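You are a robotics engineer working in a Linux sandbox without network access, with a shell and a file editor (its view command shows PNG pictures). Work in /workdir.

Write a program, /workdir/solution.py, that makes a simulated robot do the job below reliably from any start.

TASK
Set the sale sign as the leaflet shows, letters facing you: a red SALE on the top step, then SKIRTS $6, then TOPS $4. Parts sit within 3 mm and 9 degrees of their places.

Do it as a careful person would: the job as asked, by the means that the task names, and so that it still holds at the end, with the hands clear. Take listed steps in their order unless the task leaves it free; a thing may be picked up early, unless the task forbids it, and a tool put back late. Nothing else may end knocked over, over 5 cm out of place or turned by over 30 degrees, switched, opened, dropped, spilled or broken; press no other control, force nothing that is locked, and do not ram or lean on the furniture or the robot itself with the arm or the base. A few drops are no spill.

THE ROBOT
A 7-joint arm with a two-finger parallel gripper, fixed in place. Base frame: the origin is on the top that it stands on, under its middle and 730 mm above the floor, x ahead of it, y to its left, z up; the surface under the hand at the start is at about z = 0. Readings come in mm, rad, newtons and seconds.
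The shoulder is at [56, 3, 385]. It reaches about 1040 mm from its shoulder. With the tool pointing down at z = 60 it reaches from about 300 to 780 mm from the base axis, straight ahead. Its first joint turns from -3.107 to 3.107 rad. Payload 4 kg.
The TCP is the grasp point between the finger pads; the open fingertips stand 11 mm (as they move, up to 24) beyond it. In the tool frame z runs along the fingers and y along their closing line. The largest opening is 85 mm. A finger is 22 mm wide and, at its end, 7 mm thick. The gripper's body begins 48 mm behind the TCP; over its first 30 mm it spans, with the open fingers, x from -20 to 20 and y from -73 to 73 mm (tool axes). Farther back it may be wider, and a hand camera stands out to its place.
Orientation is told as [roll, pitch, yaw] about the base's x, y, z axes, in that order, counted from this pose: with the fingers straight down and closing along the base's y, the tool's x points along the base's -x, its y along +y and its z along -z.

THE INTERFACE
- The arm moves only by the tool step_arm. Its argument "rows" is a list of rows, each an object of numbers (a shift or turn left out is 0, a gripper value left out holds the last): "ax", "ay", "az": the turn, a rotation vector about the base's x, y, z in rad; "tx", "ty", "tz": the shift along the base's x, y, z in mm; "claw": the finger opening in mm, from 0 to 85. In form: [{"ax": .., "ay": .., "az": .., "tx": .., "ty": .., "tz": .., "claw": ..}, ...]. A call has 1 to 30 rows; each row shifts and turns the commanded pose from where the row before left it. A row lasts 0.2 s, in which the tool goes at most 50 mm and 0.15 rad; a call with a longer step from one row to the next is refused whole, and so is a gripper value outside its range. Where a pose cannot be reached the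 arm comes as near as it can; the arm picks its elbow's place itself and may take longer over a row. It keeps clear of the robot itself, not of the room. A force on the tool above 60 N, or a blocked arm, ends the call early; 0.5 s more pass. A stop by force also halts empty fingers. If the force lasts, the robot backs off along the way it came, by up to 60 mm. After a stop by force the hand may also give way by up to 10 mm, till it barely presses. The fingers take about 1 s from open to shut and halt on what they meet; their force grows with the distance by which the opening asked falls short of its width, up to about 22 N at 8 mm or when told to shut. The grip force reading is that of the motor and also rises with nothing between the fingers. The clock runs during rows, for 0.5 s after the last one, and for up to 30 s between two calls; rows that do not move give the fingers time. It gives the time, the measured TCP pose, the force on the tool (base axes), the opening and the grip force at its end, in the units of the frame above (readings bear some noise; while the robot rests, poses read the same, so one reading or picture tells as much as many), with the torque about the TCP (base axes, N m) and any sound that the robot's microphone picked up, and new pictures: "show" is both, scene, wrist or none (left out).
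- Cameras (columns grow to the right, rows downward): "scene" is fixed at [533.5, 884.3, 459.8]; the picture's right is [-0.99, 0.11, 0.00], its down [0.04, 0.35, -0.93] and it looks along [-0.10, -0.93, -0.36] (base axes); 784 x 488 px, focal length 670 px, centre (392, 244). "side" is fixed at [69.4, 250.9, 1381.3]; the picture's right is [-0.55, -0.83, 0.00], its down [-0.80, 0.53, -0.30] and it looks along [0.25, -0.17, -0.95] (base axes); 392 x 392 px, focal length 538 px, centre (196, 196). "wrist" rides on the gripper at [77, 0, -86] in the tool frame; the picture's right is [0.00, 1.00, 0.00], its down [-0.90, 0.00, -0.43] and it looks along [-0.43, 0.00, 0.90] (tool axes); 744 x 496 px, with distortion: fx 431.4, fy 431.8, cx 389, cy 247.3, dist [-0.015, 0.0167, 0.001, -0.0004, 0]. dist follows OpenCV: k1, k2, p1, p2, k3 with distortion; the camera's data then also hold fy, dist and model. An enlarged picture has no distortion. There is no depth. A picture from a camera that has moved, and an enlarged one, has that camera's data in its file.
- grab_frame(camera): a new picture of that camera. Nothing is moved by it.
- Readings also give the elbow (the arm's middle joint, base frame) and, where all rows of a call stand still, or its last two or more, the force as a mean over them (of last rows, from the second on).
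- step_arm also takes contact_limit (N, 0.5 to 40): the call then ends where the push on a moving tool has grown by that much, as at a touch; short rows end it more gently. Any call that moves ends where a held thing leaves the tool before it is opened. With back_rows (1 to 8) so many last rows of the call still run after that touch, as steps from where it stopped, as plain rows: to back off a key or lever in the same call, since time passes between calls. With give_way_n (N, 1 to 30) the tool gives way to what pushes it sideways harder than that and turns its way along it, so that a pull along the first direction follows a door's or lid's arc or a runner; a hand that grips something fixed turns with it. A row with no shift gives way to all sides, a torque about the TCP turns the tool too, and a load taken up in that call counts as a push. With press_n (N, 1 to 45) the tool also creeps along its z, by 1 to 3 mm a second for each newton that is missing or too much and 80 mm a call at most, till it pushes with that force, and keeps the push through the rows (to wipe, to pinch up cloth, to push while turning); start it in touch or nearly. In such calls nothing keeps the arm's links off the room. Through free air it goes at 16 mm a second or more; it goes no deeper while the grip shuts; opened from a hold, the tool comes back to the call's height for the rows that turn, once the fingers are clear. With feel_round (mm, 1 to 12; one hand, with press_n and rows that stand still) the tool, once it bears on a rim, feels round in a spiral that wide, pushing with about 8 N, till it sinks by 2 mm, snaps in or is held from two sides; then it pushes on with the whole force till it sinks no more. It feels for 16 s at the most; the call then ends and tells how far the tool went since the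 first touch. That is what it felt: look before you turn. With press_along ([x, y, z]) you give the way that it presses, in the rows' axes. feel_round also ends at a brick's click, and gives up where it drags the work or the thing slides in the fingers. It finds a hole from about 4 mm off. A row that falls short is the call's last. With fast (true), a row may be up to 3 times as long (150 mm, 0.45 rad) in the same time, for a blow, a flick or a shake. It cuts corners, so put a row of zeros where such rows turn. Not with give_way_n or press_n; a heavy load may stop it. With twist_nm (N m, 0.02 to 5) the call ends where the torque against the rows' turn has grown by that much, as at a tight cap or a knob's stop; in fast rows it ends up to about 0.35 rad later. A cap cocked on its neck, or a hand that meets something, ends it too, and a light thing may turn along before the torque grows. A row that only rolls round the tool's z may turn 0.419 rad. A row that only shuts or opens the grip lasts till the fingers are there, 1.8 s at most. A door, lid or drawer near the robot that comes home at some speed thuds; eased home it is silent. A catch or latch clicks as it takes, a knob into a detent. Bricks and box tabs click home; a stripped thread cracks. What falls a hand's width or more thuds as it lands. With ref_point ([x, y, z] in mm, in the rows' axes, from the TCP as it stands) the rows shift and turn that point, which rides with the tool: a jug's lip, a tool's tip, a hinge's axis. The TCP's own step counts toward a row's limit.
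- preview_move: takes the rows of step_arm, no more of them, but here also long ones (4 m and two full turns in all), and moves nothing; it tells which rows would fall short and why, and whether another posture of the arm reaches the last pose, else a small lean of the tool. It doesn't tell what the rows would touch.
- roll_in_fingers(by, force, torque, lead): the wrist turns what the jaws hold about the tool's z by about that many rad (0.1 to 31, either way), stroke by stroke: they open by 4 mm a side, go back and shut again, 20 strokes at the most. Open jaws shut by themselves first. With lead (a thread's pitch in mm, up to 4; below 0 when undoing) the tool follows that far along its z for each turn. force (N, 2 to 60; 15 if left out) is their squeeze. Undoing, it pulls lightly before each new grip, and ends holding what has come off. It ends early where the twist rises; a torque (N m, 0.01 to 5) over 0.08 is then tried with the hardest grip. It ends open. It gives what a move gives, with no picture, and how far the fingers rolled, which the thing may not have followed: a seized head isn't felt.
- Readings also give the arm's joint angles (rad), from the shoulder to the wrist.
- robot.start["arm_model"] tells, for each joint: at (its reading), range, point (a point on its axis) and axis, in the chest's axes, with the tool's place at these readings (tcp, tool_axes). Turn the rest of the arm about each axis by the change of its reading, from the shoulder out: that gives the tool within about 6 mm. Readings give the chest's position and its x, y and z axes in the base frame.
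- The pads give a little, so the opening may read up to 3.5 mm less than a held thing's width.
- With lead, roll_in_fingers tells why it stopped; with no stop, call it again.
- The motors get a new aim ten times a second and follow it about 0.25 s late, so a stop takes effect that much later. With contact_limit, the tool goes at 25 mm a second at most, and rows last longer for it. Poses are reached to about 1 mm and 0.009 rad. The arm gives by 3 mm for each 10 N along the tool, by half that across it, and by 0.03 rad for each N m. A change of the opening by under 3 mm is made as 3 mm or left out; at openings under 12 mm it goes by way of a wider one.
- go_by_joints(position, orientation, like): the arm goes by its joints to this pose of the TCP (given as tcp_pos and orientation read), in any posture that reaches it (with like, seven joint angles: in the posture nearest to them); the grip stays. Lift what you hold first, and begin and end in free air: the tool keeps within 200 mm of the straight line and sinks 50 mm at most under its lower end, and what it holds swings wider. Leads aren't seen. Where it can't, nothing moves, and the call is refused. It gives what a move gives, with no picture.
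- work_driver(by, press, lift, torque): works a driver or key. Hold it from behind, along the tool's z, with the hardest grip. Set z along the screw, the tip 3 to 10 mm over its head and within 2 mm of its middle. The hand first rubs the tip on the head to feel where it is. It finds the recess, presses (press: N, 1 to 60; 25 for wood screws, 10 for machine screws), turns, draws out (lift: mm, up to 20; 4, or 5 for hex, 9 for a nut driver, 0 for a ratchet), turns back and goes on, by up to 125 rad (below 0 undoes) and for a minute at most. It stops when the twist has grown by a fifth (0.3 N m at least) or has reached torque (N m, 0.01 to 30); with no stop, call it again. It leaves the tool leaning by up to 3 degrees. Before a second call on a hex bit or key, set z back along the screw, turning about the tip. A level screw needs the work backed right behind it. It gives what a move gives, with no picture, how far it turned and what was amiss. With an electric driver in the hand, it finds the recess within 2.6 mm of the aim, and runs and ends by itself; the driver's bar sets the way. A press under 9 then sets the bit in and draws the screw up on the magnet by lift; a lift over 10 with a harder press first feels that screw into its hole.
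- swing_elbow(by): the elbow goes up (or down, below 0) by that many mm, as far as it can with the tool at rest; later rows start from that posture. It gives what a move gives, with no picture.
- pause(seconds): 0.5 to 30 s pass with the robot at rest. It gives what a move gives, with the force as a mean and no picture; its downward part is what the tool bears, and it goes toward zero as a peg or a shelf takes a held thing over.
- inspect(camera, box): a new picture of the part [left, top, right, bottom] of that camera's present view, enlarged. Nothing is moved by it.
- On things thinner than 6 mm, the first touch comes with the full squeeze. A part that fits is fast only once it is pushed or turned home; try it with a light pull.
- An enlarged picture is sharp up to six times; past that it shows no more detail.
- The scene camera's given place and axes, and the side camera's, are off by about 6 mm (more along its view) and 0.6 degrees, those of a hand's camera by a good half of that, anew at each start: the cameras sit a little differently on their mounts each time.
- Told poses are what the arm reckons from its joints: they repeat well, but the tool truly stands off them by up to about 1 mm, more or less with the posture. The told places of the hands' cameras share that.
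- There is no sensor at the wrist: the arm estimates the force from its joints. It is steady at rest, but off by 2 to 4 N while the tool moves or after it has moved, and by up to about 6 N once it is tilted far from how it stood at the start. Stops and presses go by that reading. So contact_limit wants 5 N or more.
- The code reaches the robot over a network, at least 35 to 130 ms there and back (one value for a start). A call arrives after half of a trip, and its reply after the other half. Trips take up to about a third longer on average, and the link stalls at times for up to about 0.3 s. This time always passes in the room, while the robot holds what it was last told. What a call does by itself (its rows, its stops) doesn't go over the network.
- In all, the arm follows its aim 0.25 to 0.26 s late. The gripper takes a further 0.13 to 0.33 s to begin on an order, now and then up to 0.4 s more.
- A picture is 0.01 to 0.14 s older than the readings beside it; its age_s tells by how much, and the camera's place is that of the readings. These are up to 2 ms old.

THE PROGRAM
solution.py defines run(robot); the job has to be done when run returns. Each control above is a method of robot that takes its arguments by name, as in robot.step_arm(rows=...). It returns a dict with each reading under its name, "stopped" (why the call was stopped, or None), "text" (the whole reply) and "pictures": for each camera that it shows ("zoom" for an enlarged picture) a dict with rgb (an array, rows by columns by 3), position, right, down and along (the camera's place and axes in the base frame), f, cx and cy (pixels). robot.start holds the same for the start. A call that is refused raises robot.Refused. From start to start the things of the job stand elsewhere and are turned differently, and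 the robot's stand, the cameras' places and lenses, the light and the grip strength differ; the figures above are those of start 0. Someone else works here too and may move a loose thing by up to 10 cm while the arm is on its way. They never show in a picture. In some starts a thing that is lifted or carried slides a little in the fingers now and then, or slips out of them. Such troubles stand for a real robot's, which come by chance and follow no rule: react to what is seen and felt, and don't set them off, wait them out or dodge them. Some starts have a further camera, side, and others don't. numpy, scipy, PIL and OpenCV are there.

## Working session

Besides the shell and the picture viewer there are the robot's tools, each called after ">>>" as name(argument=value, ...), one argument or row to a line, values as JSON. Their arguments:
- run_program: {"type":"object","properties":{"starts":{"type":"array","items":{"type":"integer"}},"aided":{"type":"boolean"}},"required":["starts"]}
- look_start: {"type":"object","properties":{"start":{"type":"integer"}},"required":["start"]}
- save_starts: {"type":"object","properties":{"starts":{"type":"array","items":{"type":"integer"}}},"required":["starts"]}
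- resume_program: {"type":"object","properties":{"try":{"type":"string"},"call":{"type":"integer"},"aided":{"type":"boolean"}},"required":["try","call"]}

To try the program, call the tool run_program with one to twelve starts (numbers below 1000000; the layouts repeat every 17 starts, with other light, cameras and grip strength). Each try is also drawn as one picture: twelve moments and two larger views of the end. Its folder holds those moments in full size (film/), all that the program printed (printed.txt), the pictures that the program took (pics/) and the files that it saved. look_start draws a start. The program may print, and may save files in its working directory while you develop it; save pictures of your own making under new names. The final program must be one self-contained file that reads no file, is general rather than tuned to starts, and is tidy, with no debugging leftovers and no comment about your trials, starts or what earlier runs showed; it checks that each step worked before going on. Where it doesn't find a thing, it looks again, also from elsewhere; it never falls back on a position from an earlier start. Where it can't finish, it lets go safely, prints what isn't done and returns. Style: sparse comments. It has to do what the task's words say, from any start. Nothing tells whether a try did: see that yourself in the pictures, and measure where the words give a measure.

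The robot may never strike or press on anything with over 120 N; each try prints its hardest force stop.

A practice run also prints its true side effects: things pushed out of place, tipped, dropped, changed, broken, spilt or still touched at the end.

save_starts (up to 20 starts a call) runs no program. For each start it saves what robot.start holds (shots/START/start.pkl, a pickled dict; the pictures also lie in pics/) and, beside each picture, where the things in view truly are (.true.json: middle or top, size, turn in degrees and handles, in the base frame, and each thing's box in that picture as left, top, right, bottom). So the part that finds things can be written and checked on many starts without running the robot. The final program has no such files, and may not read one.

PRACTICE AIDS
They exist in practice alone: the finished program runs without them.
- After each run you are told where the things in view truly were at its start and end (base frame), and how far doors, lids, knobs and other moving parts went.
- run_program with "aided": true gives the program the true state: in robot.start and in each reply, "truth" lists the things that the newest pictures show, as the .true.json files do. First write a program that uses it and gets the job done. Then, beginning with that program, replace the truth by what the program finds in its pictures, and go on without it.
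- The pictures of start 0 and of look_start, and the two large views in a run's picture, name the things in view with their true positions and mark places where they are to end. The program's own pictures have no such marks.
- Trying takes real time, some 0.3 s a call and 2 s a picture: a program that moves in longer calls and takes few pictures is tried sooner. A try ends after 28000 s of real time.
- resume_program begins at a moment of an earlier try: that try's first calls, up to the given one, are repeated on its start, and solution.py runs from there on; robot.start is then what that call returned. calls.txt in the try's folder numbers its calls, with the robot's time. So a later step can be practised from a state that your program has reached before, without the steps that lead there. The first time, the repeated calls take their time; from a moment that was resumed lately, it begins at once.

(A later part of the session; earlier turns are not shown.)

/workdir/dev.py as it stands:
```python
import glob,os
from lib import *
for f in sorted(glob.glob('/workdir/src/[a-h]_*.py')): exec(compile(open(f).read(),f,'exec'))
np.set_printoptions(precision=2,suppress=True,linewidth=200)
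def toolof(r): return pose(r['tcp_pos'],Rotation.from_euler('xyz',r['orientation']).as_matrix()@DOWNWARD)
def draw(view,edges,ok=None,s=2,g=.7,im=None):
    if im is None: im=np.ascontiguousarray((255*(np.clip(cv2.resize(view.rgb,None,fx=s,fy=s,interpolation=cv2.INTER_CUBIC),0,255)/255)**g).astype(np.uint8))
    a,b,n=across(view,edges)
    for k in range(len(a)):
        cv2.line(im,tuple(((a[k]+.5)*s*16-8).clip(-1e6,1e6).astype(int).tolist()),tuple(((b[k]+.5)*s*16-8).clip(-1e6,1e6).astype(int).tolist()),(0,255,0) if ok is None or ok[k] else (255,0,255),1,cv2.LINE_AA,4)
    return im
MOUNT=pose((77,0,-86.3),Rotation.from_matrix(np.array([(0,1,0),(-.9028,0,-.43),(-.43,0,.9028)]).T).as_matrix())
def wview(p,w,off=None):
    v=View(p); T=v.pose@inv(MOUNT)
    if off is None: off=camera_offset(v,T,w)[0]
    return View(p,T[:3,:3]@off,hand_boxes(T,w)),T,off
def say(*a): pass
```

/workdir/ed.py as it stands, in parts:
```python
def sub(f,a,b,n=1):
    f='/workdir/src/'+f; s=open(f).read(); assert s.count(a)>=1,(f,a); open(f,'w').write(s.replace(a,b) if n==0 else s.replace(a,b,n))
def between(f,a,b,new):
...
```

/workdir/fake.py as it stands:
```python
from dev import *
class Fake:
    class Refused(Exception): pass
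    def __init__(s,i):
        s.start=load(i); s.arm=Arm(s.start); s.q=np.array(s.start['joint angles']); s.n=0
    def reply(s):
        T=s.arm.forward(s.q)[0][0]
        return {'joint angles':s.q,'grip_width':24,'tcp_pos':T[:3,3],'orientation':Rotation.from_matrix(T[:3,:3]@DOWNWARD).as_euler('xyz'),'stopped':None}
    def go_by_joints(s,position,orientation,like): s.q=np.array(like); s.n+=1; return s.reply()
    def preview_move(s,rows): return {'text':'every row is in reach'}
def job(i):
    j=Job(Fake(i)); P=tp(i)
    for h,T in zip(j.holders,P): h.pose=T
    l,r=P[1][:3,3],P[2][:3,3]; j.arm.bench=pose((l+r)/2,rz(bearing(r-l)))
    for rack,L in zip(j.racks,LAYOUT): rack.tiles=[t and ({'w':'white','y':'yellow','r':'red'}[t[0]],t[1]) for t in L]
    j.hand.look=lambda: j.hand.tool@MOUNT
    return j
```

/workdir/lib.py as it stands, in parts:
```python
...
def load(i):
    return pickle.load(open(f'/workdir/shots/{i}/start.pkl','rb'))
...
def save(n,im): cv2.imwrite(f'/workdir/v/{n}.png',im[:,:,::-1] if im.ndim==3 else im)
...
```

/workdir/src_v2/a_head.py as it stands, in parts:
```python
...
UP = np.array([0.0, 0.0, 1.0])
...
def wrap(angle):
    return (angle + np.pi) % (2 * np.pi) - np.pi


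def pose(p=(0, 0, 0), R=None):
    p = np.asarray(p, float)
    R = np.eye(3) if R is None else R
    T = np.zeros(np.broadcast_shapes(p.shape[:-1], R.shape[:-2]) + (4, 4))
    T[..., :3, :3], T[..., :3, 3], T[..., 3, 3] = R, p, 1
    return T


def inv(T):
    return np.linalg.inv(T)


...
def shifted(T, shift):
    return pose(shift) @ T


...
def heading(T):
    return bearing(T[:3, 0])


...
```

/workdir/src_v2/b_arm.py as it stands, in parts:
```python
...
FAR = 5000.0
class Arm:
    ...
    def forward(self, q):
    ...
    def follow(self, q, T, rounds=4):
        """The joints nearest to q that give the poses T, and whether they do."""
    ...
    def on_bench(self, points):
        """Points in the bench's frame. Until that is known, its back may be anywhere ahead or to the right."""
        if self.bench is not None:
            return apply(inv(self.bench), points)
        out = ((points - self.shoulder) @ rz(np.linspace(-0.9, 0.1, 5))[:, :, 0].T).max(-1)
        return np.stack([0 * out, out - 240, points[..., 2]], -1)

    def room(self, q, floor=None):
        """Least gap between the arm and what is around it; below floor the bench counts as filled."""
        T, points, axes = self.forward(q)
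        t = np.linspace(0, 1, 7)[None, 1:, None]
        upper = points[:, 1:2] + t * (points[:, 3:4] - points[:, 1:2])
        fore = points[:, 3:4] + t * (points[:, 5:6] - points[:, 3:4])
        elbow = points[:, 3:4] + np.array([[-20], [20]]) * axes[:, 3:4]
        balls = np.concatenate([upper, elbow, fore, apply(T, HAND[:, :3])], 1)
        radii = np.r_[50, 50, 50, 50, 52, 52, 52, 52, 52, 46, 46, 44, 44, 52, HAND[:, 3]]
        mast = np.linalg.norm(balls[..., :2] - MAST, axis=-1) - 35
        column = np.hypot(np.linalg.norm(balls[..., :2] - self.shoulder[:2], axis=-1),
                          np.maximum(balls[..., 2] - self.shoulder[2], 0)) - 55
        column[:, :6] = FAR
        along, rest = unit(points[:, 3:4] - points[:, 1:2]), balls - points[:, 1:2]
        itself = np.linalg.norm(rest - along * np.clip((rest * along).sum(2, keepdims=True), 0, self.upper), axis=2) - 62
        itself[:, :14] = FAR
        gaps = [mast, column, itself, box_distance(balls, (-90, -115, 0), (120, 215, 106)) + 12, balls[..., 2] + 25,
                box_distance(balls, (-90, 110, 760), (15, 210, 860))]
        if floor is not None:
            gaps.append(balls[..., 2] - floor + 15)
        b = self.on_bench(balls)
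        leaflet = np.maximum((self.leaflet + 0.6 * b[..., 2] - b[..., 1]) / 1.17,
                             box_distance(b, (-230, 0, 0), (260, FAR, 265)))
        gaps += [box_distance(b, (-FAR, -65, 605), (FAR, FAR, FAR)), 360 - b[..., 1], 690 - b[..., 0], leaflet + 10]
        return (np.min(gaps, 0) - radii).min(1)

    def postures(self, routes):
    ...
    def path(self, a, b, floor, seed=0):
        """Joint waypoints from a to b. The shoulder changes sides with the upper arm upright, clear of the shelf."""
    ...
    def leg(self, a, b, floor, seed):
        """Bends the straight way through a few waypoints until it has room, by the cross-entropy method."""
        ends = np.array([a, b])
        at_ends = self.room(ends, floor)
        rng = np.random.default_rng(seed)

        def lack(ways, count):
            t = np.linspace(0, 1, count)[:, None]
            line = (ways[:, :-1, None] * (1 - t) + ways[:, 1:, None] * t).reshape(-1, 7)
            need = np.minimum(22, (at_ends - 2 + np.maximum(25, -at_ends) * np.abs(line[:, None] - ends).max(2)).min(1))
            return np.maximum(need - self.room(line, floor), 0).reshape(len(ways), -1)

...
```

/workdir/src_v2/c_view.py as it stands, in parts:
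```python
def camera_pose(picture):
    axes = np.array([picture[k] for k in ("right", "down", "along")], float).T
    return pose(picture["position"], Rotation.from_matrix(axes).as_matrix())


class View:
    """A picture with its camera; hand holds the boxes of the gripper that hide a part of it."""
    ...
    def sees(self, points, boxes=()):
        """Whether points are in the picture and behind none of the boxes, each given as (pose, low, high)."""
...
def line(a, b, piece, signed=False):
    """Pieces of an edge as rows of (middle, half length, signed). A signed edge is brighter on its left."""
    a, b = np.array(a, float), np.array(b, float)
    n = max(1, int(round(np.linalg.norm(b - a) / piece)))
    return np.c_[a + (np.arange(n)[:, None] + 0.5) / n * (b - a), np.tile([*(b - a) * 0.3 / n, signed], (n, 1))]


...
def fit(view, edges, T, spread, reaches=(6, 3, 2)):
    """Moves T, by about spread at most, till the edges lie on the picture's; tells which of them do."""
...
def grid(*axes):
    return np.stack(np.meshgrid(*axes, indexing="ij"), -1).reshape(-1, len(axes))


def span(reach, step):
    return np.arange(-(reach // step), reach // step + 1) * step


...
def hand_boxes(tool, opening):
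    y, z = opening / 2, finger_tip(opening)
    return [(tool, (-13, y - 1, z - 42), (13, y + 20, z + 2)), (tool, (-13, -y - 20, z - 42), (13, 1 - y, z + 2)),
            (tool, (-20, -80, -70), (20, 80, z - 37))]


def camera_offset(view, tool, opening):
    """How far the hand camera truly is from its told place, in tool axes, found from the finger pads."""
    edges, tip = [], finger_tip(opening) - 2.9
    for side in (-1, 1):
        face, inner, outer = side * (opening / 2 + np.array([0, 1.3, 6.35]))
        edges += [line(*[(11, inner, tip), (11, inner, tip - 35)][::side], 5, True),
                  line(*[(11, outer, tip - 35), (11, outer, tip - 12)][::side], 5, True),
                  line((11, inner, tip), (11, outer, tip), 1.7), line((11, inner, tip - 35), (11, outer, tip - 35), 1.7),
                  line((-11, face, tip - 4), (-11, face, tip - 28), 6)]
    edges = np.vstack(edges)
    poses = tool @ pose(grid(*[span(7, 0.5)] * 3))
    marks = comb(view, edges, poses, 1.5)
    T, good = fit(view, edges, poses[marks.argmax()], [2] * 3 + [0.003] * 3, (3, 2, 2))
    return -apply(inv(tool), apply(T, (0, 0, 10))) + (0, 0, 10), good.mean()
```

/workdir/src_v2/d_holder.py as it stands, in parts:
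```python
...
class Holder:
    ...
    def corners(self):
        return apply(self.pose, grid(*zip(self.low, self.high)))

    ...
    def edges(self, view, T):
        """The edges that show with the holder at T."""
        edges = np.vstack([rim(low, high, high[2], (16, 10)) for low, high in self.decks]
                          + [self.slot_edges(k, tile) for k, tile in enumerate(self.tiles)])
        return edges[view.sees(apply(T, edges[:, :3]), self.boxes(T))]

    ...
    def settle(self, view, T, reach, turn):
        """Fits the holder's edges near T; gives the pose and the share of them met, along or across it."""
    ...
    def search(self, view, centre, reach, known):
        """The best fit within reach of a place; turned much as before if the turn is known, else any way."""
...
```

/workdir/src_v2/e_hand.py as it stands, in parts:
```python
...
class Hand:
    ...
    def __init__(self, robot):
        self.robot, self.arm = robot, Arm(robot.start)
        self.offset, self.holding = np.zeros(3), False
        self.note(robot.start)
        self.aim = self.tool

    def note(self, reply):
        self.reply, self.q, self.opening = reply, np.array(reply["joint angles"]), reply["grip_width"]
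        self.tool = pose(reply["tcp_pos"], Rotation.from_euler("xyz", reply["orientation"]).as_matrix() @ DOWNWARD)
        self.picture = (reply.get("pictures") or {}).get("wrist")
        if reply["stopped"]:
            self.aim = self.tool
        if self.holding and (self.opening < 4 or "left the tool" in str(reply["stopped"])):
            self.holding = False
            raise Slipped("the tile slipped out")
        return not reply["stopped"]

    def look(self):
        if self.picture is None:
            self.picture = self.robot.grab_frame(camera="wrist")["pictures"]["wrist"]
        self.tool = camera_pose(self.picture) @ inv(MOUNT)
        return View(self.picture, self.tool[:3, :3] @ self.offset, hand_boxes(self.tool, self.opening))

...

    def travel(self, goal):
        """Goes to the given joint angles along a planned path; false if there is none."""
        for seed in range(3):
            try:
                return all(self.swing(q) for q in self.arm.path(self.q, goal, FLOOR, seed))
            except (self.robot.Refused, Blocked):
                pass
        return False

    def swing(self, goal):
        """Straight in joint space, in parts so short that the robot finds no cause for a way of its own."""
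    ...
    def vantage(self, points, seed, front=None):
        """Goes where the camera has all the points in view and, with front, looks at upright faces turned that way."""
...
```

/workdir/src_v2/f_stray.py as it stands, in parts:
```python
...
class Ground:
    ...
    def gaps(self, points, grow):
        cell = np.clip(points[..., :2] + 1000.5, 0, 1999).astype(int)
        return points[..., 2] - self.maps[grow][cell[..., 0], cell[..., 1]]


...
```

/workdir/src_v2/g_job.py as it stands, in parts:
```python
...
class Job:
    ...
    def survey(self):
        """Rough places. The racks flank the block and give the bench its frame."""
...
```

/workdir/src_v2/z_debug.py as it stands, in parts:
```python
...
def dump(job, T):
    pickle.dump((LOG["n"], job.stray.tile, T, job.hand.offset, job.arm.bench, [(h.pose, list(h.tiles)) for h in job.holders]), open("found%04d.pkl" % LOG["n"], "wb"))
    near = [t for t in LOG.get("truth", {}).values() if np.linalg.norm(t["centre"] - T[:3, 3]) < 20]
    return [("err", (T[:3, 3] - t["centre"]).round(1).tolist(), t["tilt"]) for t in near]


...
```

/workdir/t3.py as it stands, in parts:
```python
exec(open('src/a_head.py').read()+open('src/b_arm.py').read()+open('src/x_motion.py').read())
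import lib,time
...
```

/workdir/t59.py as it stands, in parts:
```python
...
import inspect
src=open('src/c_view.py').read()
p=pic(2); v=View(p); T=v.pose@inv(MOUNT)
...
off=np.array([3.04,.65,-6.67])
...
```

```bash
cd /workdir && ls runs/*/calls.pkl | tr '\n' ' '; cat > t62.py <<'E'
from dev import *
import sys
def calls(run):
    f=open(run,'rb')
    while True:
        try: yield pickle.load(f)
        except EOFError: return
if __name__=='__main__':
  for run in sys.argv[1:]:
    L=[];W=[]
    for name,k,r in calls(run):
        if isinstance(r,dict) and 'tcp_pos' in r and (r.get('pictures') or {}).get('wrist'):
            C=camera_pose(r['pictures']['wrist']); R=(C@inv(MOUNT))[:3,:3]; T=toolof(r)
            L.append(R.T@(C[:3,3]-T[:3,3])); W.append((C@inv(MOUNT))[:3,3]-T[:3,3])
    L=np.array(L);W=np.array(W); print(run,len(L),'first',L[0],'mean',L.mean(0),'sd',L.std(0),'| base mean',W.mean(0),'sd',W.std(0))
E
python t62.py $(ls runs/*/calls.pkl | tail -22)
```

```text
runs/009_start5/calls.pkl runs/010_start0/calls.pkl runs/010_start1/calls.pkl runs/010_start2/calls.pkl runs/010_start3/calls.pkl runs/011_start17/calls.pkl runs/011_start18/calls.pkl runs/011_start21/calls.pkl runs/011_start22/calls.pkl runs/011_start23/calls.pkl runs/011_start24/calls.pkl runs/011_start25/calls.pkl runs/011_start26/calls.pkl runs/011_start27/calls.pkl runs/011_start28/calls.pkl runs/011_start29/calls.pkl runs/011_start30/calls.pkl runs/013_start26/calls.pkl runs/014_start26/calls.pkl runs/015_start42/calls.pkl runs/015_start43/calls.pkl runs/015_start53/calls.pkl runs/015_start55/calls.pkl runs/015_start61/calls.pkl runs/015_start63/calls.pkl runs/016_start0/calls.pkl runs/017_start42/calls.pkl runs/018_start43/calls.pkl runs/018_start53/calls.pkl runs/018_start55/calls.pkl runs/018_start61/calls.pkl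 runs/020_start61/calls.pkl runs/021_start43/calls.pkl runs/022_start55/calls.pkl runs/023_start70/calls.pkl runs/023_start71/calls.pkl runs/023_start72/calls.pkl runs/023_start73/calls.pkl runs/023_start74/calls.pkl runs/023_start75/calls.pkl runs/023_start76/calls.pkl runs/023_start77/calls.pkl runs/023_start78/calls.pkl runs/023_start79/calls.pkl runs/024_start72/calls.pkl runs/024_start73/calls.pkl runs/024_start76/calls.pkl runs/024_start86/calls.pkl runs/017_start42/calls.pkl 88 first [ 76.63  -0.04 -86.37] mean [ 76.86  -0.26 -86.18] sd [0.14 0.16 0.15] | base mean [ 0.28 -0.09 -0.12] sd [0.15 0.15 0.15]
runs/018_start43/calls.pkl 35 first [ 76.46  -0.44 -86.23] mean [ 76.98  -0.48 -86.24] sd [0.18 0.17 0.19] | base mean [ 0.48 -0.02 -0.06] sd [0.17 0.18 0.18]
runs/018_start53/calls.pkl 50 first [ 76.57  -0.07 -86.22] mean [ 76.7   -0.31 -86.34] sd [0.14 0.18 0.14] | base mean [0.32 0.28 0.05] sd [0.18 0.15 0.14]
runs/018_start55/calls.pkl 69 first [ 76.7   -0.37 -86.27] mean [ 77.1   -0.46 -86.41] sd [0.15 0.15 0.16] | base mean [ 0.25 -0.4   0.11] sd [0.13 0.15 0.16]
runs/018_start61/calls.pkl 312 first [ 76.63   0.17 -86.49] mean [ 76.6    0.14 -86.22] sd [0.15 0.14 0.16] | base mean [ 0.25  0.34 -0.08] sd [0.15 0.14 0.15]
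runs/020_start61/calls.pkl 4 first [ 76.27  -0.12 -85.92] mean [ 76.55   0.04 -86.24] sd [0.16 0.13 0.2 ] | base mean [ 0.34  0.32 -0.05] sd [0.17 0.11 0.18]
runs/021_start43/calls.pkl 3 first [ 76.83  -0.49 -86.09] mean [ 76.95  -0.38 -86.21] sd [0.1  0.13 0.09] | base mean [ 0.38  0.03 -0.09] sd [0.13 0.1  0.09]
runs/022_start55/calls.pkl 3 first [ 77.29  -0.14 -86.51] mean [ 77.24  -0.47 -86.36] sd [0.03 0.25 0.15] | base mean [ 0.19 -0.49  0.06] sd [0.21 0.14 0.15]
runs/023_start70/calls.pkl 91 first [ 76.68  -0.13 -86.01] mean [ 77.09  -0.04 -86.25] sd [0.15 0.16 0.15] | base mean [ 0.04 -0.1  -0.05] sd [0.16 0.15 0.15]
runs/023_start71/calls.pkl 91 first [ 77.   -0.2 -86.2] mean [ 76.81  -0.16 -86.26] sd [0.16 0.14 0.17] | base mean [ 0.25  0.   -0.04] sd [0.17 0.13 0.17]
runs/023_start72/calls.pkl 1 first [ 76.93   0.01 -86.26] mean [ 76.93   0.01 -86.26] sd [0. 0. 0.] | base mean [ 0.07  0.01 -0.04] sd [0. 0. 0.]
runs/023_start73/calls.pkl 1 first [ 76.82  -0.59 -86.08] mean [ 76.82  -0.59 -86.08] sd [0. 0. 0.] | base mean [ 0.18 -0.59 -0.22] sd [0. 0. 0.]
runs/023_start74/calls.pkl 74 first [ 76.62  -0.   -86.27] mean [ 76.76  -0.2  -86.21] sd [0.15 0.15 0.15] | base mean [ 0.22  0.23 -0.09] sd [0.15 0.15 0.15]
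runs/023_start75/calls.pkl 97 first [ 76.36   0.2  -86.34] mean [ 76.81  -0.36 -86.37] sd [0.16 0.16 0.16] | base mean [ 0.38 -0.15  0.08] sd [0.15 0.16 0.16]
runs/023_start76/calls.pkl 1 first [ 77.33   0.03 -86.27] mean [ 77.33   0.03 -86.27] sd [0. 0. 0.] | base mean [-0.33  0.03 -0.03] sd [0. 0. 0.]
runs/023_start77/calls.pkl 1 first [ 76.58  -0.59 -86.42] mean [ 76.58  -0.59 -86.42] sd [0. 0. 0.] | base mean [ 0.42 -0.59  0.12] sd [0. 0. 0.]
runs/023_start78/calls.pkl 93 first [ 76.38   0.09 -86.11] mean [ 76.49  -0.21 -86.32] sd [0.22 0.19 0.16] | base mean [0.54 0.11 0.02] sd [0.22 0.16 0.17]
runs/023_start79/calls.pkl 1 first [ 76.37  -0.05 -86.12] mean [ 76.37  -0.05 -86.12] sd [0. 0. 0.] | base mean [ 0.63 -0.05 -0.18] sd [0. 0. 0.]
runs/024_start72/calls.pkl 8 first [ 76.93   0.01 -86.26] mean [ 76.96   0.17 -86.19] sd [0.16 0.14 0.14] | base mean [-0.07  0.16 -0.1 ] sd [0.12 0.18 0.14]
runs/024_start73/calls.pkl 8 first [ 76.82  -0.59 -86.08] mean [ 77.08   0.26 -86.27] sd [0.18 0.4  0.13] | base mean [-0.31 -0.19 -0.04] sd [0.3  0.21 0.13]
runs/024_start76/calls.pkl 8 first [ 77.33   0.03 -86.27] mean [ 76.84   0.23 -86.32] sd [0.22 0.11 0.11] | base mean [-0.06  0.31  0.02] sd [0.15 0.14 0.11]
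runs/024_start86/calls.pkl 8 first [ 77.04  -0.3  -86.15] mean [ 77.07  -0.12 -86.37] sd [0.13 0.17 0.17] | base mean [-0.01 -0.16  0.05] sd [0.1  0.19 0.15]
```

```bash
cd /workdir && cat > t63.py <<'E'
from t62 import *
for run in sys.argv[1:]:
    aim=None; A=[];B=[]
    for name,k,r in calls(run):
        if not isinstance(r,dict): continue
        if name=='go_by_joints': aim=np.array(k['position'])
        elif name=='step_arm' and aim is not None:
            aim=aim+np.sum([[w.get(c,0) for c in ('tx','ty','tz')] for w in k['rows']],0)
            if r['stopped']: aim=None; continue
            p=(r.get('pictures') or {}).get('wrist')
            if p and k.get('contact_limit')==15:
                A.append(np.array(r['tcp_pos'])-aim); B.append((camera_pose(p)@inv(MOUNT))[:3,3]-aim)
        if name=='grab_frame': has='tcp_pos' in r
    if A:
        A=np.array(A);B=np.array(B); print(run[5:17],len(A),'tcp-aim',A.mean(0),A.std(0),' cam-aim',B.mean(0),B.std(0),has)
E
python t63.py runs/011*/calls.pkl runs/015*/calls.pkl runs/023*/calls.pkl; grep -n "goal = pose(self.offset" -B8 -A12 src/g_job.py
```

```text
023_start70/ 18 tcp-aim [ 0.03 -0.19 -0.12] [0.21 0.29 0.3 ]  cam-aim [-0.03 -0.3  -0.17] [0.24 0.28 0.34] False
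023_start71/ 18 tcp-aim [ 0.09 -0.13 -0.11] [0.25 0.21 0.21]  cam-aim [ 0.34 -0.13 -0.14] [0.29 0.2  0.21] False
023_start74/ 13 tcp-aim [ 0.07 -0.23  0.05] [0.19 0.32 0.2 ]  cam-aim [ 0.25  0.01 -0.05] [0.21 0.31 0.21] False
023_start75/ 18 tcp-aim [-0.14 -0.15 -0.13] [0.27 0.27 0.28]  cam-aim [ 0.21 -0.31 -0.02] [0.21 0.26 0.22] False
023_start78/ 17 tcp-aim [-0.15 -0.15 -0.24] [0.36 0.3  0.26]  cam-aim [ 0.38 -0.03 -0.16] [0.29 0.22 0.26] False
227-        seat = self.arrive(holder, k, self.style)
228-        say("PLACE", self.load, holder.name, k)
229-        goal = seat @ GRASPS[self.style]
230-        goal = shifted(goal, seat[:3, 3] - (goal @ self.held)[:3, 3])
231-        if not hand.glide(shifted(goal, UP * LIFT), shifted(goal, UP * 17), contact_limit=15, show="wrist"):
232-            raise Setback("something is in the way")
233-        for n in range(12):
234-            dither = 0.3 * n ** 0.5 * np.array([1.6 * np.sin(2.4 * n), np.cos(2.4 * n), 0])
235:            goal = pose(self.offset(holder, k) + hand.tool[:3, 3] + seat[:3, :3] @ dither, goal[:3, :3])
236-            hand.glide(shifted(goal, UP * 14), shifted(goal, UP * 0.8), step=2.5, contact_limit=7, show="wrist")
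237-            say("  insert", seat[:3, :3].T @ (hand.tool[:3, 3] - goal[:3, 3]), hand.reply["wrist_force"])
238-            if self.offset(holder, k)[2] > -5.5:
239-                break
240-            hand.glide(shifted(hand.aim, UP * (goal[2, 3] + 17 - hand.aim[2, 3])), show="wrist")
241-        else:
242-            raise Setback("the tile does not go in")
243-        hand.grip(AJAR)
244-        holder.tiles[k], self.load = self.load, None
245-        self.rise(show="wrist")
246-        view = hand.look()
247-        T, share = holder.settle(view, holder.pose, 0, 0)
```

```bash
cd /workdir && cat ed.py && nproc && cat > /tmp/e1.py <<'E'
import sys; sys.path.insert(0,'/workdir')
def sub(f,a,b):
    s=open('/workdir/src/'+f).read(); assert s.count(a)==1,(f,a,s.count(a)); open('/workdir/src/'+f,'w').write(s.replace(a,b))
sub('b_arm.py','''    def room(self, q, floor=None):
        """Least gap between the arm and what is around it; below floor the bench counts as filled."""''',
'''    def gaps(self, q, floor=None):
        """Gaps between the arm and each thing around it, the leaflet last; below floor the bench counts as filled."""''')
sub('b_arm.py','''        return (np.min(gaps, 0) - radii).min(1)
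''','''        return (np.array(gaps) - radii).min(2).T

    def room(self, q):
        return self.gaps(q).min(1)
''')
sub('b_arm.py','at_ends = self.room(ends, floor)','at_ends = self.gaps(ends, floor)')
sub('b_arm.py','''            need = np.minimum(22, (at_ends - 2 + np.maximum(25, -at_ends) * np.abs(line[:, None] - ends).max(2)).min(1))
            return np.maximum(need - self.room(line, floor), 0).reshape(len(ways), -1)''',
'''            away = np.abs(line[:, None] - ends).max(2, keepdims=True)
            need = np.minimum(22, (at_ends - 2 + np.maximum(25, -at_ends) * away).min(1))
            return np.maximum(need - self.gaps(line, floor), 0).max(1).reshape(len(ways), -1)''')
sub('e_hand.py','''        self.offset, self.holding = np.zeros(3), False''','''        self.offset, self.bias, self.holding = np.zeros(3), np.zeros(3), False''')
sub('e_hand.py','''        if reply["stopped"]:
            self.aim = self.tool
''','''        if self.picture:
            self.bias = (MOUNT @ inv(camera_pose(self.picture)) @ self.tool)[:3, 3]
        if reply["stopped"]:
            self.aim = self.tool
''')
sub('e_hand.py','''        self.tool = camera_pose(self.picture) @ inv(MOUNT)
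        return View(self.picture, self.tool[:3, :3] @ self.offset, hand_boxes(self.tool, self.opening))''',
'''        self.tool = camera_pose(self.picture) @ inv(MOUNT) @ pose(self.bias)
        return View(self.picture, self.tool[:3, :3] @ (self.bias + self.offset), hand_boxes(self.tool, self.opening))''')
sub('e_hand.py','''    def travel(self, goal):
        """Goes to the given joint angles along a planned path; false if there is none."""
        for seed in range(3):
            try:
                return all(''','''    def emerge(self):
        """Lifts the hand straight up while it is close to the leaflet, which it may be behind."""
        rng = np.random.default_rng(0)
        for _ in range(5):
            now = self.arm.gaps(self.q)[0]
            if now[-1] > 12:
                return
            q, ok = self.arm.follow(self.q + rng.normal(0, 0.05, (200, 7)), shifted(self.arm.forward(self.q)[0], UP * 25))
            gain = np.minimum(self.arm.gaps(q) - np.minimum(now, 22), 0).sum(1) - FAR * ~ok
            best = np.argmax(gain - 5 * np.abs(q - self.q).max(1))
            if gain[best] < -8 or not self.swing(q[best]):
                return

    def travel(self, goal):
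        """Goes to the given joint angles along a planned path; false if there is none."""
        for seed in range(3):
            try:
                self.emerge()
                return all(''')
sub('c_view.py','poses = tool @ pose(grid(*[span(7, 0.5)] * 3))','poses = tool @ pose(grid(span(10, 0.6), span(9, 0.6), span(16, 0.6)))')
E
python /tmp/e1.py && grep -n "\.room(" src/*.py && cat src/e_hand.py | sed -n 1,40p
```

```text
def sub(f,a,b,n=1):
    f='/workdir/src/'+f; s=open(f).read(); assert s.count(a)>=1,(f,a); open(f,'w').write(s.replace(a,b) if n==0 else s.replace(a,b,n))
def between(f,a,b,new):
    f='/workdir/src/'+f; s=open(f).read(); i=s.index(a); j=s.index(b,i) if b else len(s); open(f,'w').write(s[:i]+new+s[j:])
2
src/b_arm.py:118:        q, room = first.copy(), np.where(ok, self.room(first), -FAR)
src/b_arm.py:123:                room[live] = np.minimum(room[live], np.where(ok, self.room(q[live]), -FAR))
src/b_arm.py:140:        first, second = max(map(hubs, ways), key=lambda h: min(self.room(h).min(), 25) - abs(h[0, 0] - h[0, 2] - ways[4]))
src/x_run1.py:13:                print(x,l,'q',m.q,'err',apart(P,m.tool), m.arm.room(m.q))


MOUNT = pose((77, 0, -86.3), np.array([(0, 1, 0), (-0.90283, 0, -0.43), (-0.43, 0, 0.90283)]).T)
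CARRY = 165.0
FLOOR = 115.0


class Hand:
    """Moves the tool and takes its pictures. aim is the commanded pose, tool the measured one."""

    def __init__(self, robot):
        self.robot, self.arm = robot, Arm(robot.start)
        self.offset, self.bias, self.holding = np.zeros(3), np.zeros(3), False
        self.note(robot.start)
        self.aim = self.tool

    def note(self, reply):
        self.reply, self.q, self.opening = reply, np.array(reply["joint angles"]), reply["grip_width"]
        self.tool = pose(reply["tcp_pos"], Rotation.from_euler("xyz", reply["orientation"]).as_matrix() @ DOWNWARD)
        self.picture = (reply.get("pictures") or {}).get("wrist")
        if self.picture:
            self.bias = (MOUNT @ inv(camera_pose(self.picture)) @ self.tool)[:3, 3]
        if reply["stopped"]:
            self.aim = self.tool
        if self.holding and (self.opening < 4 or "left the tool" in str(reply["stopped"])):
            self.holding = False
            raise Slipped("the tile slipped out")
        return not reply["stopped"]

    def look(self):
        if self.picture is None:
            self.picture = self.robot.grab_frame(camera="wrist")["pictures"]["wrist"]
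        self.tool = camera_pose(self.picture) @ inv(MOUNT) @ pose(self.bias)
        return View(self.picture, self.tool[:3, :3] @ (self.bias + self.offset), hand_boxes(self.tool, self.opening))

    def rows(self, route, step=40.0):
        rows = []
        for A, B in zip([self.aim, *route], route):
            move = np.r_[B[:3, 3] - A[:3, 3], rotvec(B[:3, :3] @ A[:3, :3].T)]
            n = int(max(np.linalg.norm(move[:3]) / step, np.linalg.norm(move[3:]) / 0.12)) + 1
```

```bash
cd /workdir && cat > t64.py <<'E'
from fake import *
import os,sys,time
ids=sorted(map(int,os.listdir('shots')))[int(sys.argv[1])::2]
for i in ids:
    r=Fake(i); j=Job(r); h=j.hand
    t=time.process_time(); off,share=camera_offset(h.look(),h.tool,h.opening); t=time.process_time()-t
    h.offset=off; v=h.look(); res=[]
    j.racks[0].tiles=LAYOUT[0]; j.racks[1].tiles=LAYOUT[1]
    for H,P in zip(j.holders,tp(i)):
        H.pose=P
        if v.sees(H.corners()).mean()>.4:
            S,sh=H.settle(v,P,8,0.02)
            if sh>.7:
                S,good=fit(v,H.edges(v,S),S,(10,10,10,.004,.004,.02),(3,2,2)); res.append((S[:3,3]-P[:3,3]).round(1).tolist())
    print(i,'bias',h.bias.round(1),'off',off.round(1),'%.2f %.1fs'%(share,t),res,flush=True)
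E
export OMP_NUM_THREADS=1 OPENBLAS_NUM_THREADS=1; python t64.py 0 > /tmp/a.txt & python t64.py 1 > /tmp/b.txt; wait; cat /tmp/a.txt /tmp/b.txt | sort -n > /tmp/c.txt; python - <<'E'
import re,numpy as np
O=[];S=[];Z=[]
for l in open('/tmp/c.txt'):
    m=re.match(r'(\d+) bias \[(.*?)\] off \[(.*?)\] (\S+) (\S+)s (.*)',l)
    b=np.array(m[2].split(),float);o=np.array(m[3].split(),float);s=float(m[4]);res=eval(m[6]); O.append(o);S.append(s);Z+=res
    if abs(b).max()>1 or abs(o).max()>7 or s<.8 or any(abs(r[2])>1.5 for r in res): print(l.strip())
print(np.std(O,0),np.abs(O).max(0),min(S),len(Z),np.mean(Z,0),np.std(Z,0))
E
```

```text
2 bias [-0.1  0.   0.3] off [5.1 1.9 3.6] 0.98 0.6s [[0.6, -1.3, -1.8], [-0.1, -1.7, -1.5]]
5 bias [ 0.3 -0.  -0.1] off [ 2.8  3.6 -7.2] 0.86 0.4s [[0.6, 0.8, -1.3], [0.4, 1.6, 0.6]]
7 bias [ 0.7 -0.6  0. ] off [-1.5 -3.8 -4.7] 0.86 0.4s [[0.1, -0.6, 2.6]]
113 bias [ 1.9 -0.2 -2.4] off [ 3.   0.7 -7.9] 0.95 0.4s [[0.3, -0.3, 0.4], [0.4, -1.1, -0.3]]
201 bias [0.1 0.2 0.2] off [-0.7  4.6  3.6] 0.95 0.4s [[2.9, 2.7, 1.0], [2.8, 3.2, -1.8]]
212 bias [ 0.6  0.4 -0.1] off [2.3 1.1 0.5] 0.86 0.4s [[-1.4, 1.7, -2.4], [0.2, 0.4, -1.9]]
219 bias [-0.3 -0.4  0.1] off [-5.1  0.7 10. ] 0.86 0.4s [[-0.6, 0.8, -0.6], [-0.5, 0.4, -0.7]]
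229 bias [ 0.1 -0.5 -0.1] off [-2.  -4.   2.4] 0.89 0.4s [[1.3, 0.6, -0.3], [0.8, 0.8, 1.9]]
237 bias [0.3 0.  0.2] off [-2.8  2.   5.4] 0.89 0.4s [[-0.6, -1.6, 1.0], [0.1, -1.9, -1.6]]
238 bias [0.4 0.4 0.1] off [-1.5 -0.7  0.4] 0.89 0.4s [[-0.9, -2.9, 1.0], [-0.9, -3.0, -1.9]]
245 bias [ 0.6 -0.2  0.2] off [-1.  -0.9 -1.5] 0.89 0.4s [[2.3, -1.1, -1.5], [0.4, 0.4, -1.7]]
253 bias [ 0.1  0.5 -0. ] off [ 0.1 -0.  -3.9] 0.77 0.4s [[0.7, -1.9, 1.9], [0.7, -2.6, -0.3]]
254 bias [ 0.5 -0.5 -0.1] off [-3.3 -0.9  8.1] 0.91 0.4s [[-1.6, -2.3, -2.4], [-0.1, -2.1, -0.4]]
259 bias [0.7 0.1 0.2] off [2.3 0.7 1.6] 0.84 0.4s [[3.7, -1.1, -0.9], [1.5, 0.3, -1.8]]
261 bias [ 0.6 -0.2 -0.5] off [-4.3 -1.3  7.9] 0.86 0.4s [[-0.5, 0.7, 0.7]]
263 bias [0.6 0.1 0.2] off [ 0.9 -2.8 -1.7] 0.93 0.4s [[1.3, -0.0, -1.6], [1.0, -0.6, 0.2]]
267 bias [ 0.2 -0.   0. ] off [-1.3  1.1 -2.7] 0.91 0.4s [[-0.2, 1.0, 2.2], [1.6, 2.2, -1.7]]
269 bias [-0.2 -0.6 -0.1] off [-3.8 -0.1  3.9] 0.84 0.5s [[-0.1, -1.3, -0.9], [-2.7, -1.5, -1.7], [2.5, -2.5, -0.9]]
277 bias [ 0.1  0.3 -0.2] off [ 1.6 -2.8 -6.6] 0.86 0.5s [[-1.6, -0.4, -1.7], [-0.4, -0.9, -0.2]]
282 bias [-0.  0. -0.] off [ 0.7 -2.1 -6.2] 0.89 0.4s [[-4.0, 1.8, -1.7], [-1.6, -0.1, -2.5]]
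288 bias [0.6 0.6 0.3] off [-5.1 -1.4  0.6] 0.91 0.4s [[-2.2, -2.2, 1.7], [-0.5, -1.8, -1.1]]
290 bias [ 0.6 -0.  -0.1] off [ 1.9 -1.2 -0.1] 0.86 0.4s [[2.0, 0.2, -1.6], [1.5, 1.0, -0.2]]
293 bias [ 0.2 -0.6 -0.1] off [-1.6  3.   5.6] 0.84 0.4s [[-1.4, -0.9, -0.1], [-2.1, -1.2, -1.8]]
295 bias [-0.2 -0.1  0.3] off [-1.1  1.7  0.2] 0.86 0.4s [[3.7, 0.2, 2.3], [0.7, -0.6, 0.8]]
[2.63211253 2.08487886 3.41687596] [ 6.4  4.9 10. ] 0.77 177 [ 0.36892655 -0.17344633 -0.21412429] [1.30314504 1.25244438 0.93117594]
```

```bash
cd /workdir && cat > t65.py <<'E'
from fake import *
import os,sys,time
ids=sorted(map(int,os.listdir('shots')))[int(sys.argv[1])::2]
for i in ids:
    r=Fake(i); j=Job(r); Q=[r.q]
    old=r.go_by_joints
    def g(position,orientation,like): Q.append(np.array(like)); return old(position,orientation,like)
    r.go_by_joints=g
    j.hand.look=lambda:'seen'
    try: j.survey()
    except Exception as e: print(i,'SURVEY',repr(e)); continue
    P=tp(i); err=max(np.linalg.norm(h.pose[:2,3]-T[:2,3]) for h,T in zip(j.holders,P))
    t=time.process_time(); h=j.racks[0]
    ok=j.hand.vantage(h.corners(),0,-h.pose[:3,1]); t=time.process_time()-t
    a=job(i).arm
    L=np.vstack([np.linspace(x,y,30) for x,y in zip(Q,Q[1:])]) if len(Q)>1 else np.array(Q)
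    G=a.gaps(L); tcp=a.on_bench(a.forward(L)[0][:,:3,3])
    deeper=np.minimum(G.min(0)-np.minimum(G[0],10),0)
    print(i,ok,'t %.1f'%t,'n',len(Q)-1,'err %.0f'%err,'tcp',tcp[0].round(0),'start shelf %.0f leaf %.0f'%(G[0,6],G[0,-1]),'min shelf %.0f leaf %.0f'%(G[:,6].min(),G[:,-1].min()),'worst %.0f #%d'%(deeper.min(),deeper.argmin()),flush=True)
    pickle.dump(Q,open(f'/tmp/Q{i}.pkl','wb'))
E
export OMP_NUM_THREADS=1 OPENBLAS_NUM_THREADS=1; timeout 560 python t65.py 0 > /tmp/a.txt & timeout 560 python t65.py 1 > /tmp/b.txt; wait; cat /tmp/a.txt /tmp/b.txt | sort -n > /tmp/c.txt; wc -l /tmp/c.txt; python - <<'E'
import re
for l in open('/tmp/c.txt'):
    m=re.search(r't (\S+) n (\d+) err (\d+).*start shelf (\S+) leaf (\S+) min.*worst (\S+)',l)
    if not m or 'None' in l or float(m[1])>4 or float(m[5])<15 or float(m[6])<-2 or float(m[4])<-55 or int(m[3])>30: print(l.strip())
E
```

```text
119 /tmp/c.txt
10 seen t 12.1 n 6 err 10 tcp [307. 259. 233.] start shelf 10 leaf 32 min shelf 10 leaf 32 worst 0 #0
16 seen t 13.7 n 10 err 11 tcp [ 59. 118. 233.] start shelf -33 leaf 118 min shelf -33 leaf 118 worst 0 #0
120 None t 189.8 n 0 err 16 tcp [185. 281. 232.] start shelf 11 leaf -21 min shelf 11 leaf -21 worst 0 #0
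207 seen t 1.1 n 5 err 35 tcp [129. 207. 233.] start shelf 10 leaf 42 min shelf 10 leaf 30 worst 0 #0
211 seen t 0.1 n 1 err 21 tcp [-47. 157. 233.] start shelf -56 leaf 85 min shelf -56 leaf 85 worst 0 #0
214 seen t 13.3 n 6 err 13 tcp [151. 324. 267.] start shelf -23 leaf -18 min shelf -23 leaf -20 worst -2 #9
217 seen t 0.1 n 1 err 43 tcp [-211.  -18.  281.] start shelf -38 leaf 259 min shelf -38 leaf 259 worst 0 #0
222 seen t 0.8 n 4 err 49 tcp [280. 208. 234.] start shelf 5 leaf 42 min shelf 5 leaf 26 worst 0 #0
232 seen t 0.1 n 1 err 8 tcp [-15. 155. 233.] start shelf -56 leaf 87 min shelf -56 leaf 87 worst 0 #0
234 seen t 0.1 n 1 err 44 tcp [-231.   96.  234.] start shelf -32 leaf 137 min shelf -32 leaf 137 worst 0 #0
235 seen t 0.2 n 2 err 37 tcp [202.  37. 282.] start shelf -39 leaf 213 min shelf -39 leaf 100 worst 0 #0
236 seen t 0.1 n 1 err 55 tcp [-182.   65.  233.] start shelf -35 leaf 163 min shelf -35 leaf 163 worst 0 #0
237 seen t 5.9 n 8 err 10 tcp [-171.   24.  281.] start shelf -37 leaf 223 min shelf -37 leaf 203 worst 0 #0
238 seen t 0.2 n 2 err 69 tcp [-162. -112.  281.] start shelf -25 leaf 339 min shelf -25 leaf 258 worst 0 #0
239 seen t 0.1 n 1 err 46 tcp [-14. 106. 234.] start shelf -38 leaf 128 min shelf -38 leaf 128 worst 0 #0
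246 seen t 0.1 n 1 err 9 tcp [-91. 147. 234.] start shelf -57 leaf 93 min shelf -57 leaf 93 worst 0 #0
261 seen t 1.4 n 7 err 44 tcp [ 23. 110. 234.] start shelf -31 leaf 125 min shelf -31 leaf 125 worst 0 #0
262 seen t 0.5 n 6 err 54 tcp [-92. -99. 319.] start shelf -17 leaf 348 min shelf -17 leaf 313 worst 0 #0
271 seen t 11.8 n 8 err 13 tcp [-171.   23.  281.] start shelf -37 leaf 223 min shelf -37 leaf 198 worst 0 #0
284 None t 186.4 n 0 err 21 tcp [233. 285. 232.] start shelf 11 leaf -25 min shelf 11 leaf -25 worst 0 #0
287 seen t 1.0 n 5 err 13 tcp [243. 122. 300.] start shelf -56 leaf 149 min shelf -56 leaf 120 worst 0 #0
288 seen t 0.1 n 1 err 45 tcp [-241.  -21.  233.] start shelf -41 leaf 237 min shelf -41 leaf 237 worst 0 #0
289 seen t 0.3 n 8 err 76 tcp [ 39. -14. 280.] start shelf -45 leaf 255 min shelf -45 leaf 255 worst 0 #0
290 seen t 0.1 n 2 err 56 tcp [-227. -212.  350.] start shelf 86 leaf 460 min shelf 45 leaf 318 worst 0 #0
```

```bash
cd /workdir && cat > t66.py <<'E'
from fake import *
for i in (120,284,214):
    j=job(i); a=j.arm; q0=j.hand.q; print(i,q0,a.limits[:,1]); now=a.gaps(q0)[0]; print(now.round(0))
    T,pts,_=a.forward(q0); print(a.on_bench(pts[0]).round(0).tolist())
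    rng=np.random.default_rng(0)
    for sd in (.05,.15):
        q,ok=a.follow(q0+rng.normal(0,sd,(200,7)),shifted(T,UP*25))
        G=a.gaps(q); gain=np.minimum(G-np.minimum(now,22),0).sum(1); print(sd,ok.mean(),gain.max(),gain[ok].max() if ok.any() else None,q[gain.argmax()],G[gain.argmax()].round(0))
for i in (207,217,222,234,236,238,261,262,288,289,290):
    r=Fake(i); j=Job(r); j.survey(); B=job(i).arm.bench
    print(i,list(r.start['pictures']),[(inv(B)[:2,:2]@(h.pose[:2,3]-T[:2,3])).round(0).tolist()+[round(np.degrees(wrap(heading(h.pose)-heading(T))))] for h,T in zip(j.holders,tp(i))],'bench',(inv(B)@j.arm.bench)[:2,3].round(0),np.degrees(heading(inv(B)@j.arm.bench)).round(1))
E
python t66.py
```

```text
120 [ 1.92 -1.34  1.48  1.28  1.37  1.73  3.06] [3.05 2.2  3.05 2.53 3.05 2.04 3.05]
[182. 314. 177. 258. 227. 354.  11.  15. 215. -21.]
[[260.0, -292.0, 256.0], [255.0, -290.0, 385.0], [336.0, -102.0, 433.0], [422.0, 82.0, 488.0], [265.0, 214.0, 526.0], [185.0, 281.0, 542.0], [185.0, 281.0, 374.0]]
0.05 0.0 -24.999999708509904 None [ 1.94 -1.36  1.35  1.24  1.44  1.84  3.06] [183. 314. 159. 256. 252. 356. -14.  15. 220.  -9.]
0.15 0.0 -24.999956531654448 None [ 1.93 -1.27  1.51  1.24  1.31  1.72  3.09] [181. 314. 178. 262. 252. 350. -14.  15. 219.  -9.]
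284 [-0.69  1.32 -1.64  1.27 -1.79 -1.71 -0.61] [3.05 2.2  3.05 2.53 3.05 2.04 3.05]
[182. 314. 177. 259. 227. 351.  11.  -5. 224. -25.]
[[147.0, -277.0, 256.0], [151.0, -280.0, 385.0], [284.0, -126.0, 436.0], [412.0, 31.0, 493.0], [292.0, 199.0, 528.0], [232.0, 285.0, 542.0], [232.0, 285.0, 374.0]]
0.05 1.0 -24.99999709596375 -24.99999709596375 [-0.69  1.24 -1.56  1.24 -1.89 -1.67 -0.57] [180. 314. 182. 265. 252. 345. -14.  -5. 230. -12.]
0.15 1.0 -24.99989189677933 -24.99989189677933 [-0.69  1.24 -1.57  1.24 -1.89 -1.68 -0.57] [180. 314. 181. 265. 252. 346. -14.  -5. 230. -12.]
214 [-1.1   1.19 -1.49  1.19  1.19  1.64  3.06] [3.05 2.2  3.05 2.53 3.05 2.04 3.05]
[178. 314. 190. 268. 262. 343. -23. -29. 243. -18.]
[[259.0, -242.0, 257.0], [264.0, -244.0, 385.0], [331.0, -61.0, 463.0], [391.0, 123.0, 548.0], [232.0, 255.0, 569.0], [151.0, 324.0, 576.0], [151.0, 324.0, 409.0]]
0.05 0.0 -24.99997439427227 None [-1.09  1.1  -1.39  1.14  1.07  1.61  3.12] [175. 314. 196. 274. 287. 337. -48. -29. 252.   7.]
0.15 0.025 -24.999945795649978 -25.000011470000118 [-1.09  1.11 -1.42  1.14  1.09  1.63  3.11] [175. 314. 193. 273. 287. 338. -48. -29. 251.   7.]
207 ['scene', 'wrist', 'side'] [[18.0, 30.0, -180], [-0.0, -5.0, 0], [0.0, -10.0, 0]] bench [ 0. -8.] -0.4
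217 ['scene', 'wrist', 'side'] [[-43.0, 6.0, 179], [4.0, 12.0, 0], [3.0, 13.0, 0]] bench [ 4. 13.] 0.0
222 ['scene', 'wrist', 'side'] [[49.0, 5.0, 178], [10.0, -1.0, -1], [-32.0, 1.0, -1]] bench [-11.   0.] 0.1
234 ['scene', 'wrist', 'side'] [[-44.0, -1.0, 0], [-6.0, -0.0, 0], [6.0, 3.0, -1]] bench [0. 1.] 0.4
236 ['scene', 'wrist', 'side'] [[-1.0, -0.0, 0], [1.0, 2.0, 0], [43.0, 34.0, -3]] bench [22. 18.] 2.8
238 ['scene', 'wrist', 'side'] [[15.0, 20.0, 0], [14.0, 20.0, 0], [62.0, 32.0, -2]] bench [38. 26.] 1.0
261 ['scene', 'wrist', 'side'] [[16.0, 3.0, 0], [15.0, 3.0, 0], [40.0, 20.0, -1]] bench [27. 11.] 1.5
262 ['scene', 'wrist', 'side'] [[25.0, 32.0, -180], [7.0, -9.0, -1], [49.0, 22.0, -5]] bench [28.  6.] 2.8
288 ['scene', 'wrist', 'side'] [[-45.0, 1.0, 0], [-8.0, 3.0, 0], [-8.0, -0.0, 0]] bench [-8.  1.] -0.3
289 ['scene', 'wrist', 'side'] [[-14.0, -0.0, 1], [-16.0, -5.0, 0], [68.0, 36.0, -4]] bench [26. 15.] 3.4
290 ['scene', 'wrist', 'side'] [[-6.0, 4.0, 0], [-7.0, 3.0, 0], [-56.0, 2.0, -1]] bench [-32.   2.] -0.1
```

```bash
cd /workdir && cat > t67.py <<'E'
from fake import *
import sys
rows=[]
for i in map(int,sys.argv[1:]):
    s=load(i); P=s['pictures']; j=job(i); print(i,j.arm.on_bench(j.hand.tool[:3,3]),np.degrees(heading(inv(j.arm.bench)@j.hand.tool)))
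    a=P['scene']['rgb'].copy(); b=P['wrist']['rgb'].copy()
    a=cv2.resize(a,(784,496)); cv2.putText(a,str(i),(5,25),0,.8,(0,255,0),2)
    rows.append(np.hstack([a,b]))
save('a',(255*(np.vstack(rows)/255)**.7).astype(np.uint8))
E
python t67.py 120 284 214
```

```text
120 [185.55 280.56 232.6 ] -45.00406844888135
284 [232.96 284.53 232.6 ] -89.52027932480068
214 [151.38 323.73 266.5 ] -45.20164473683963
```

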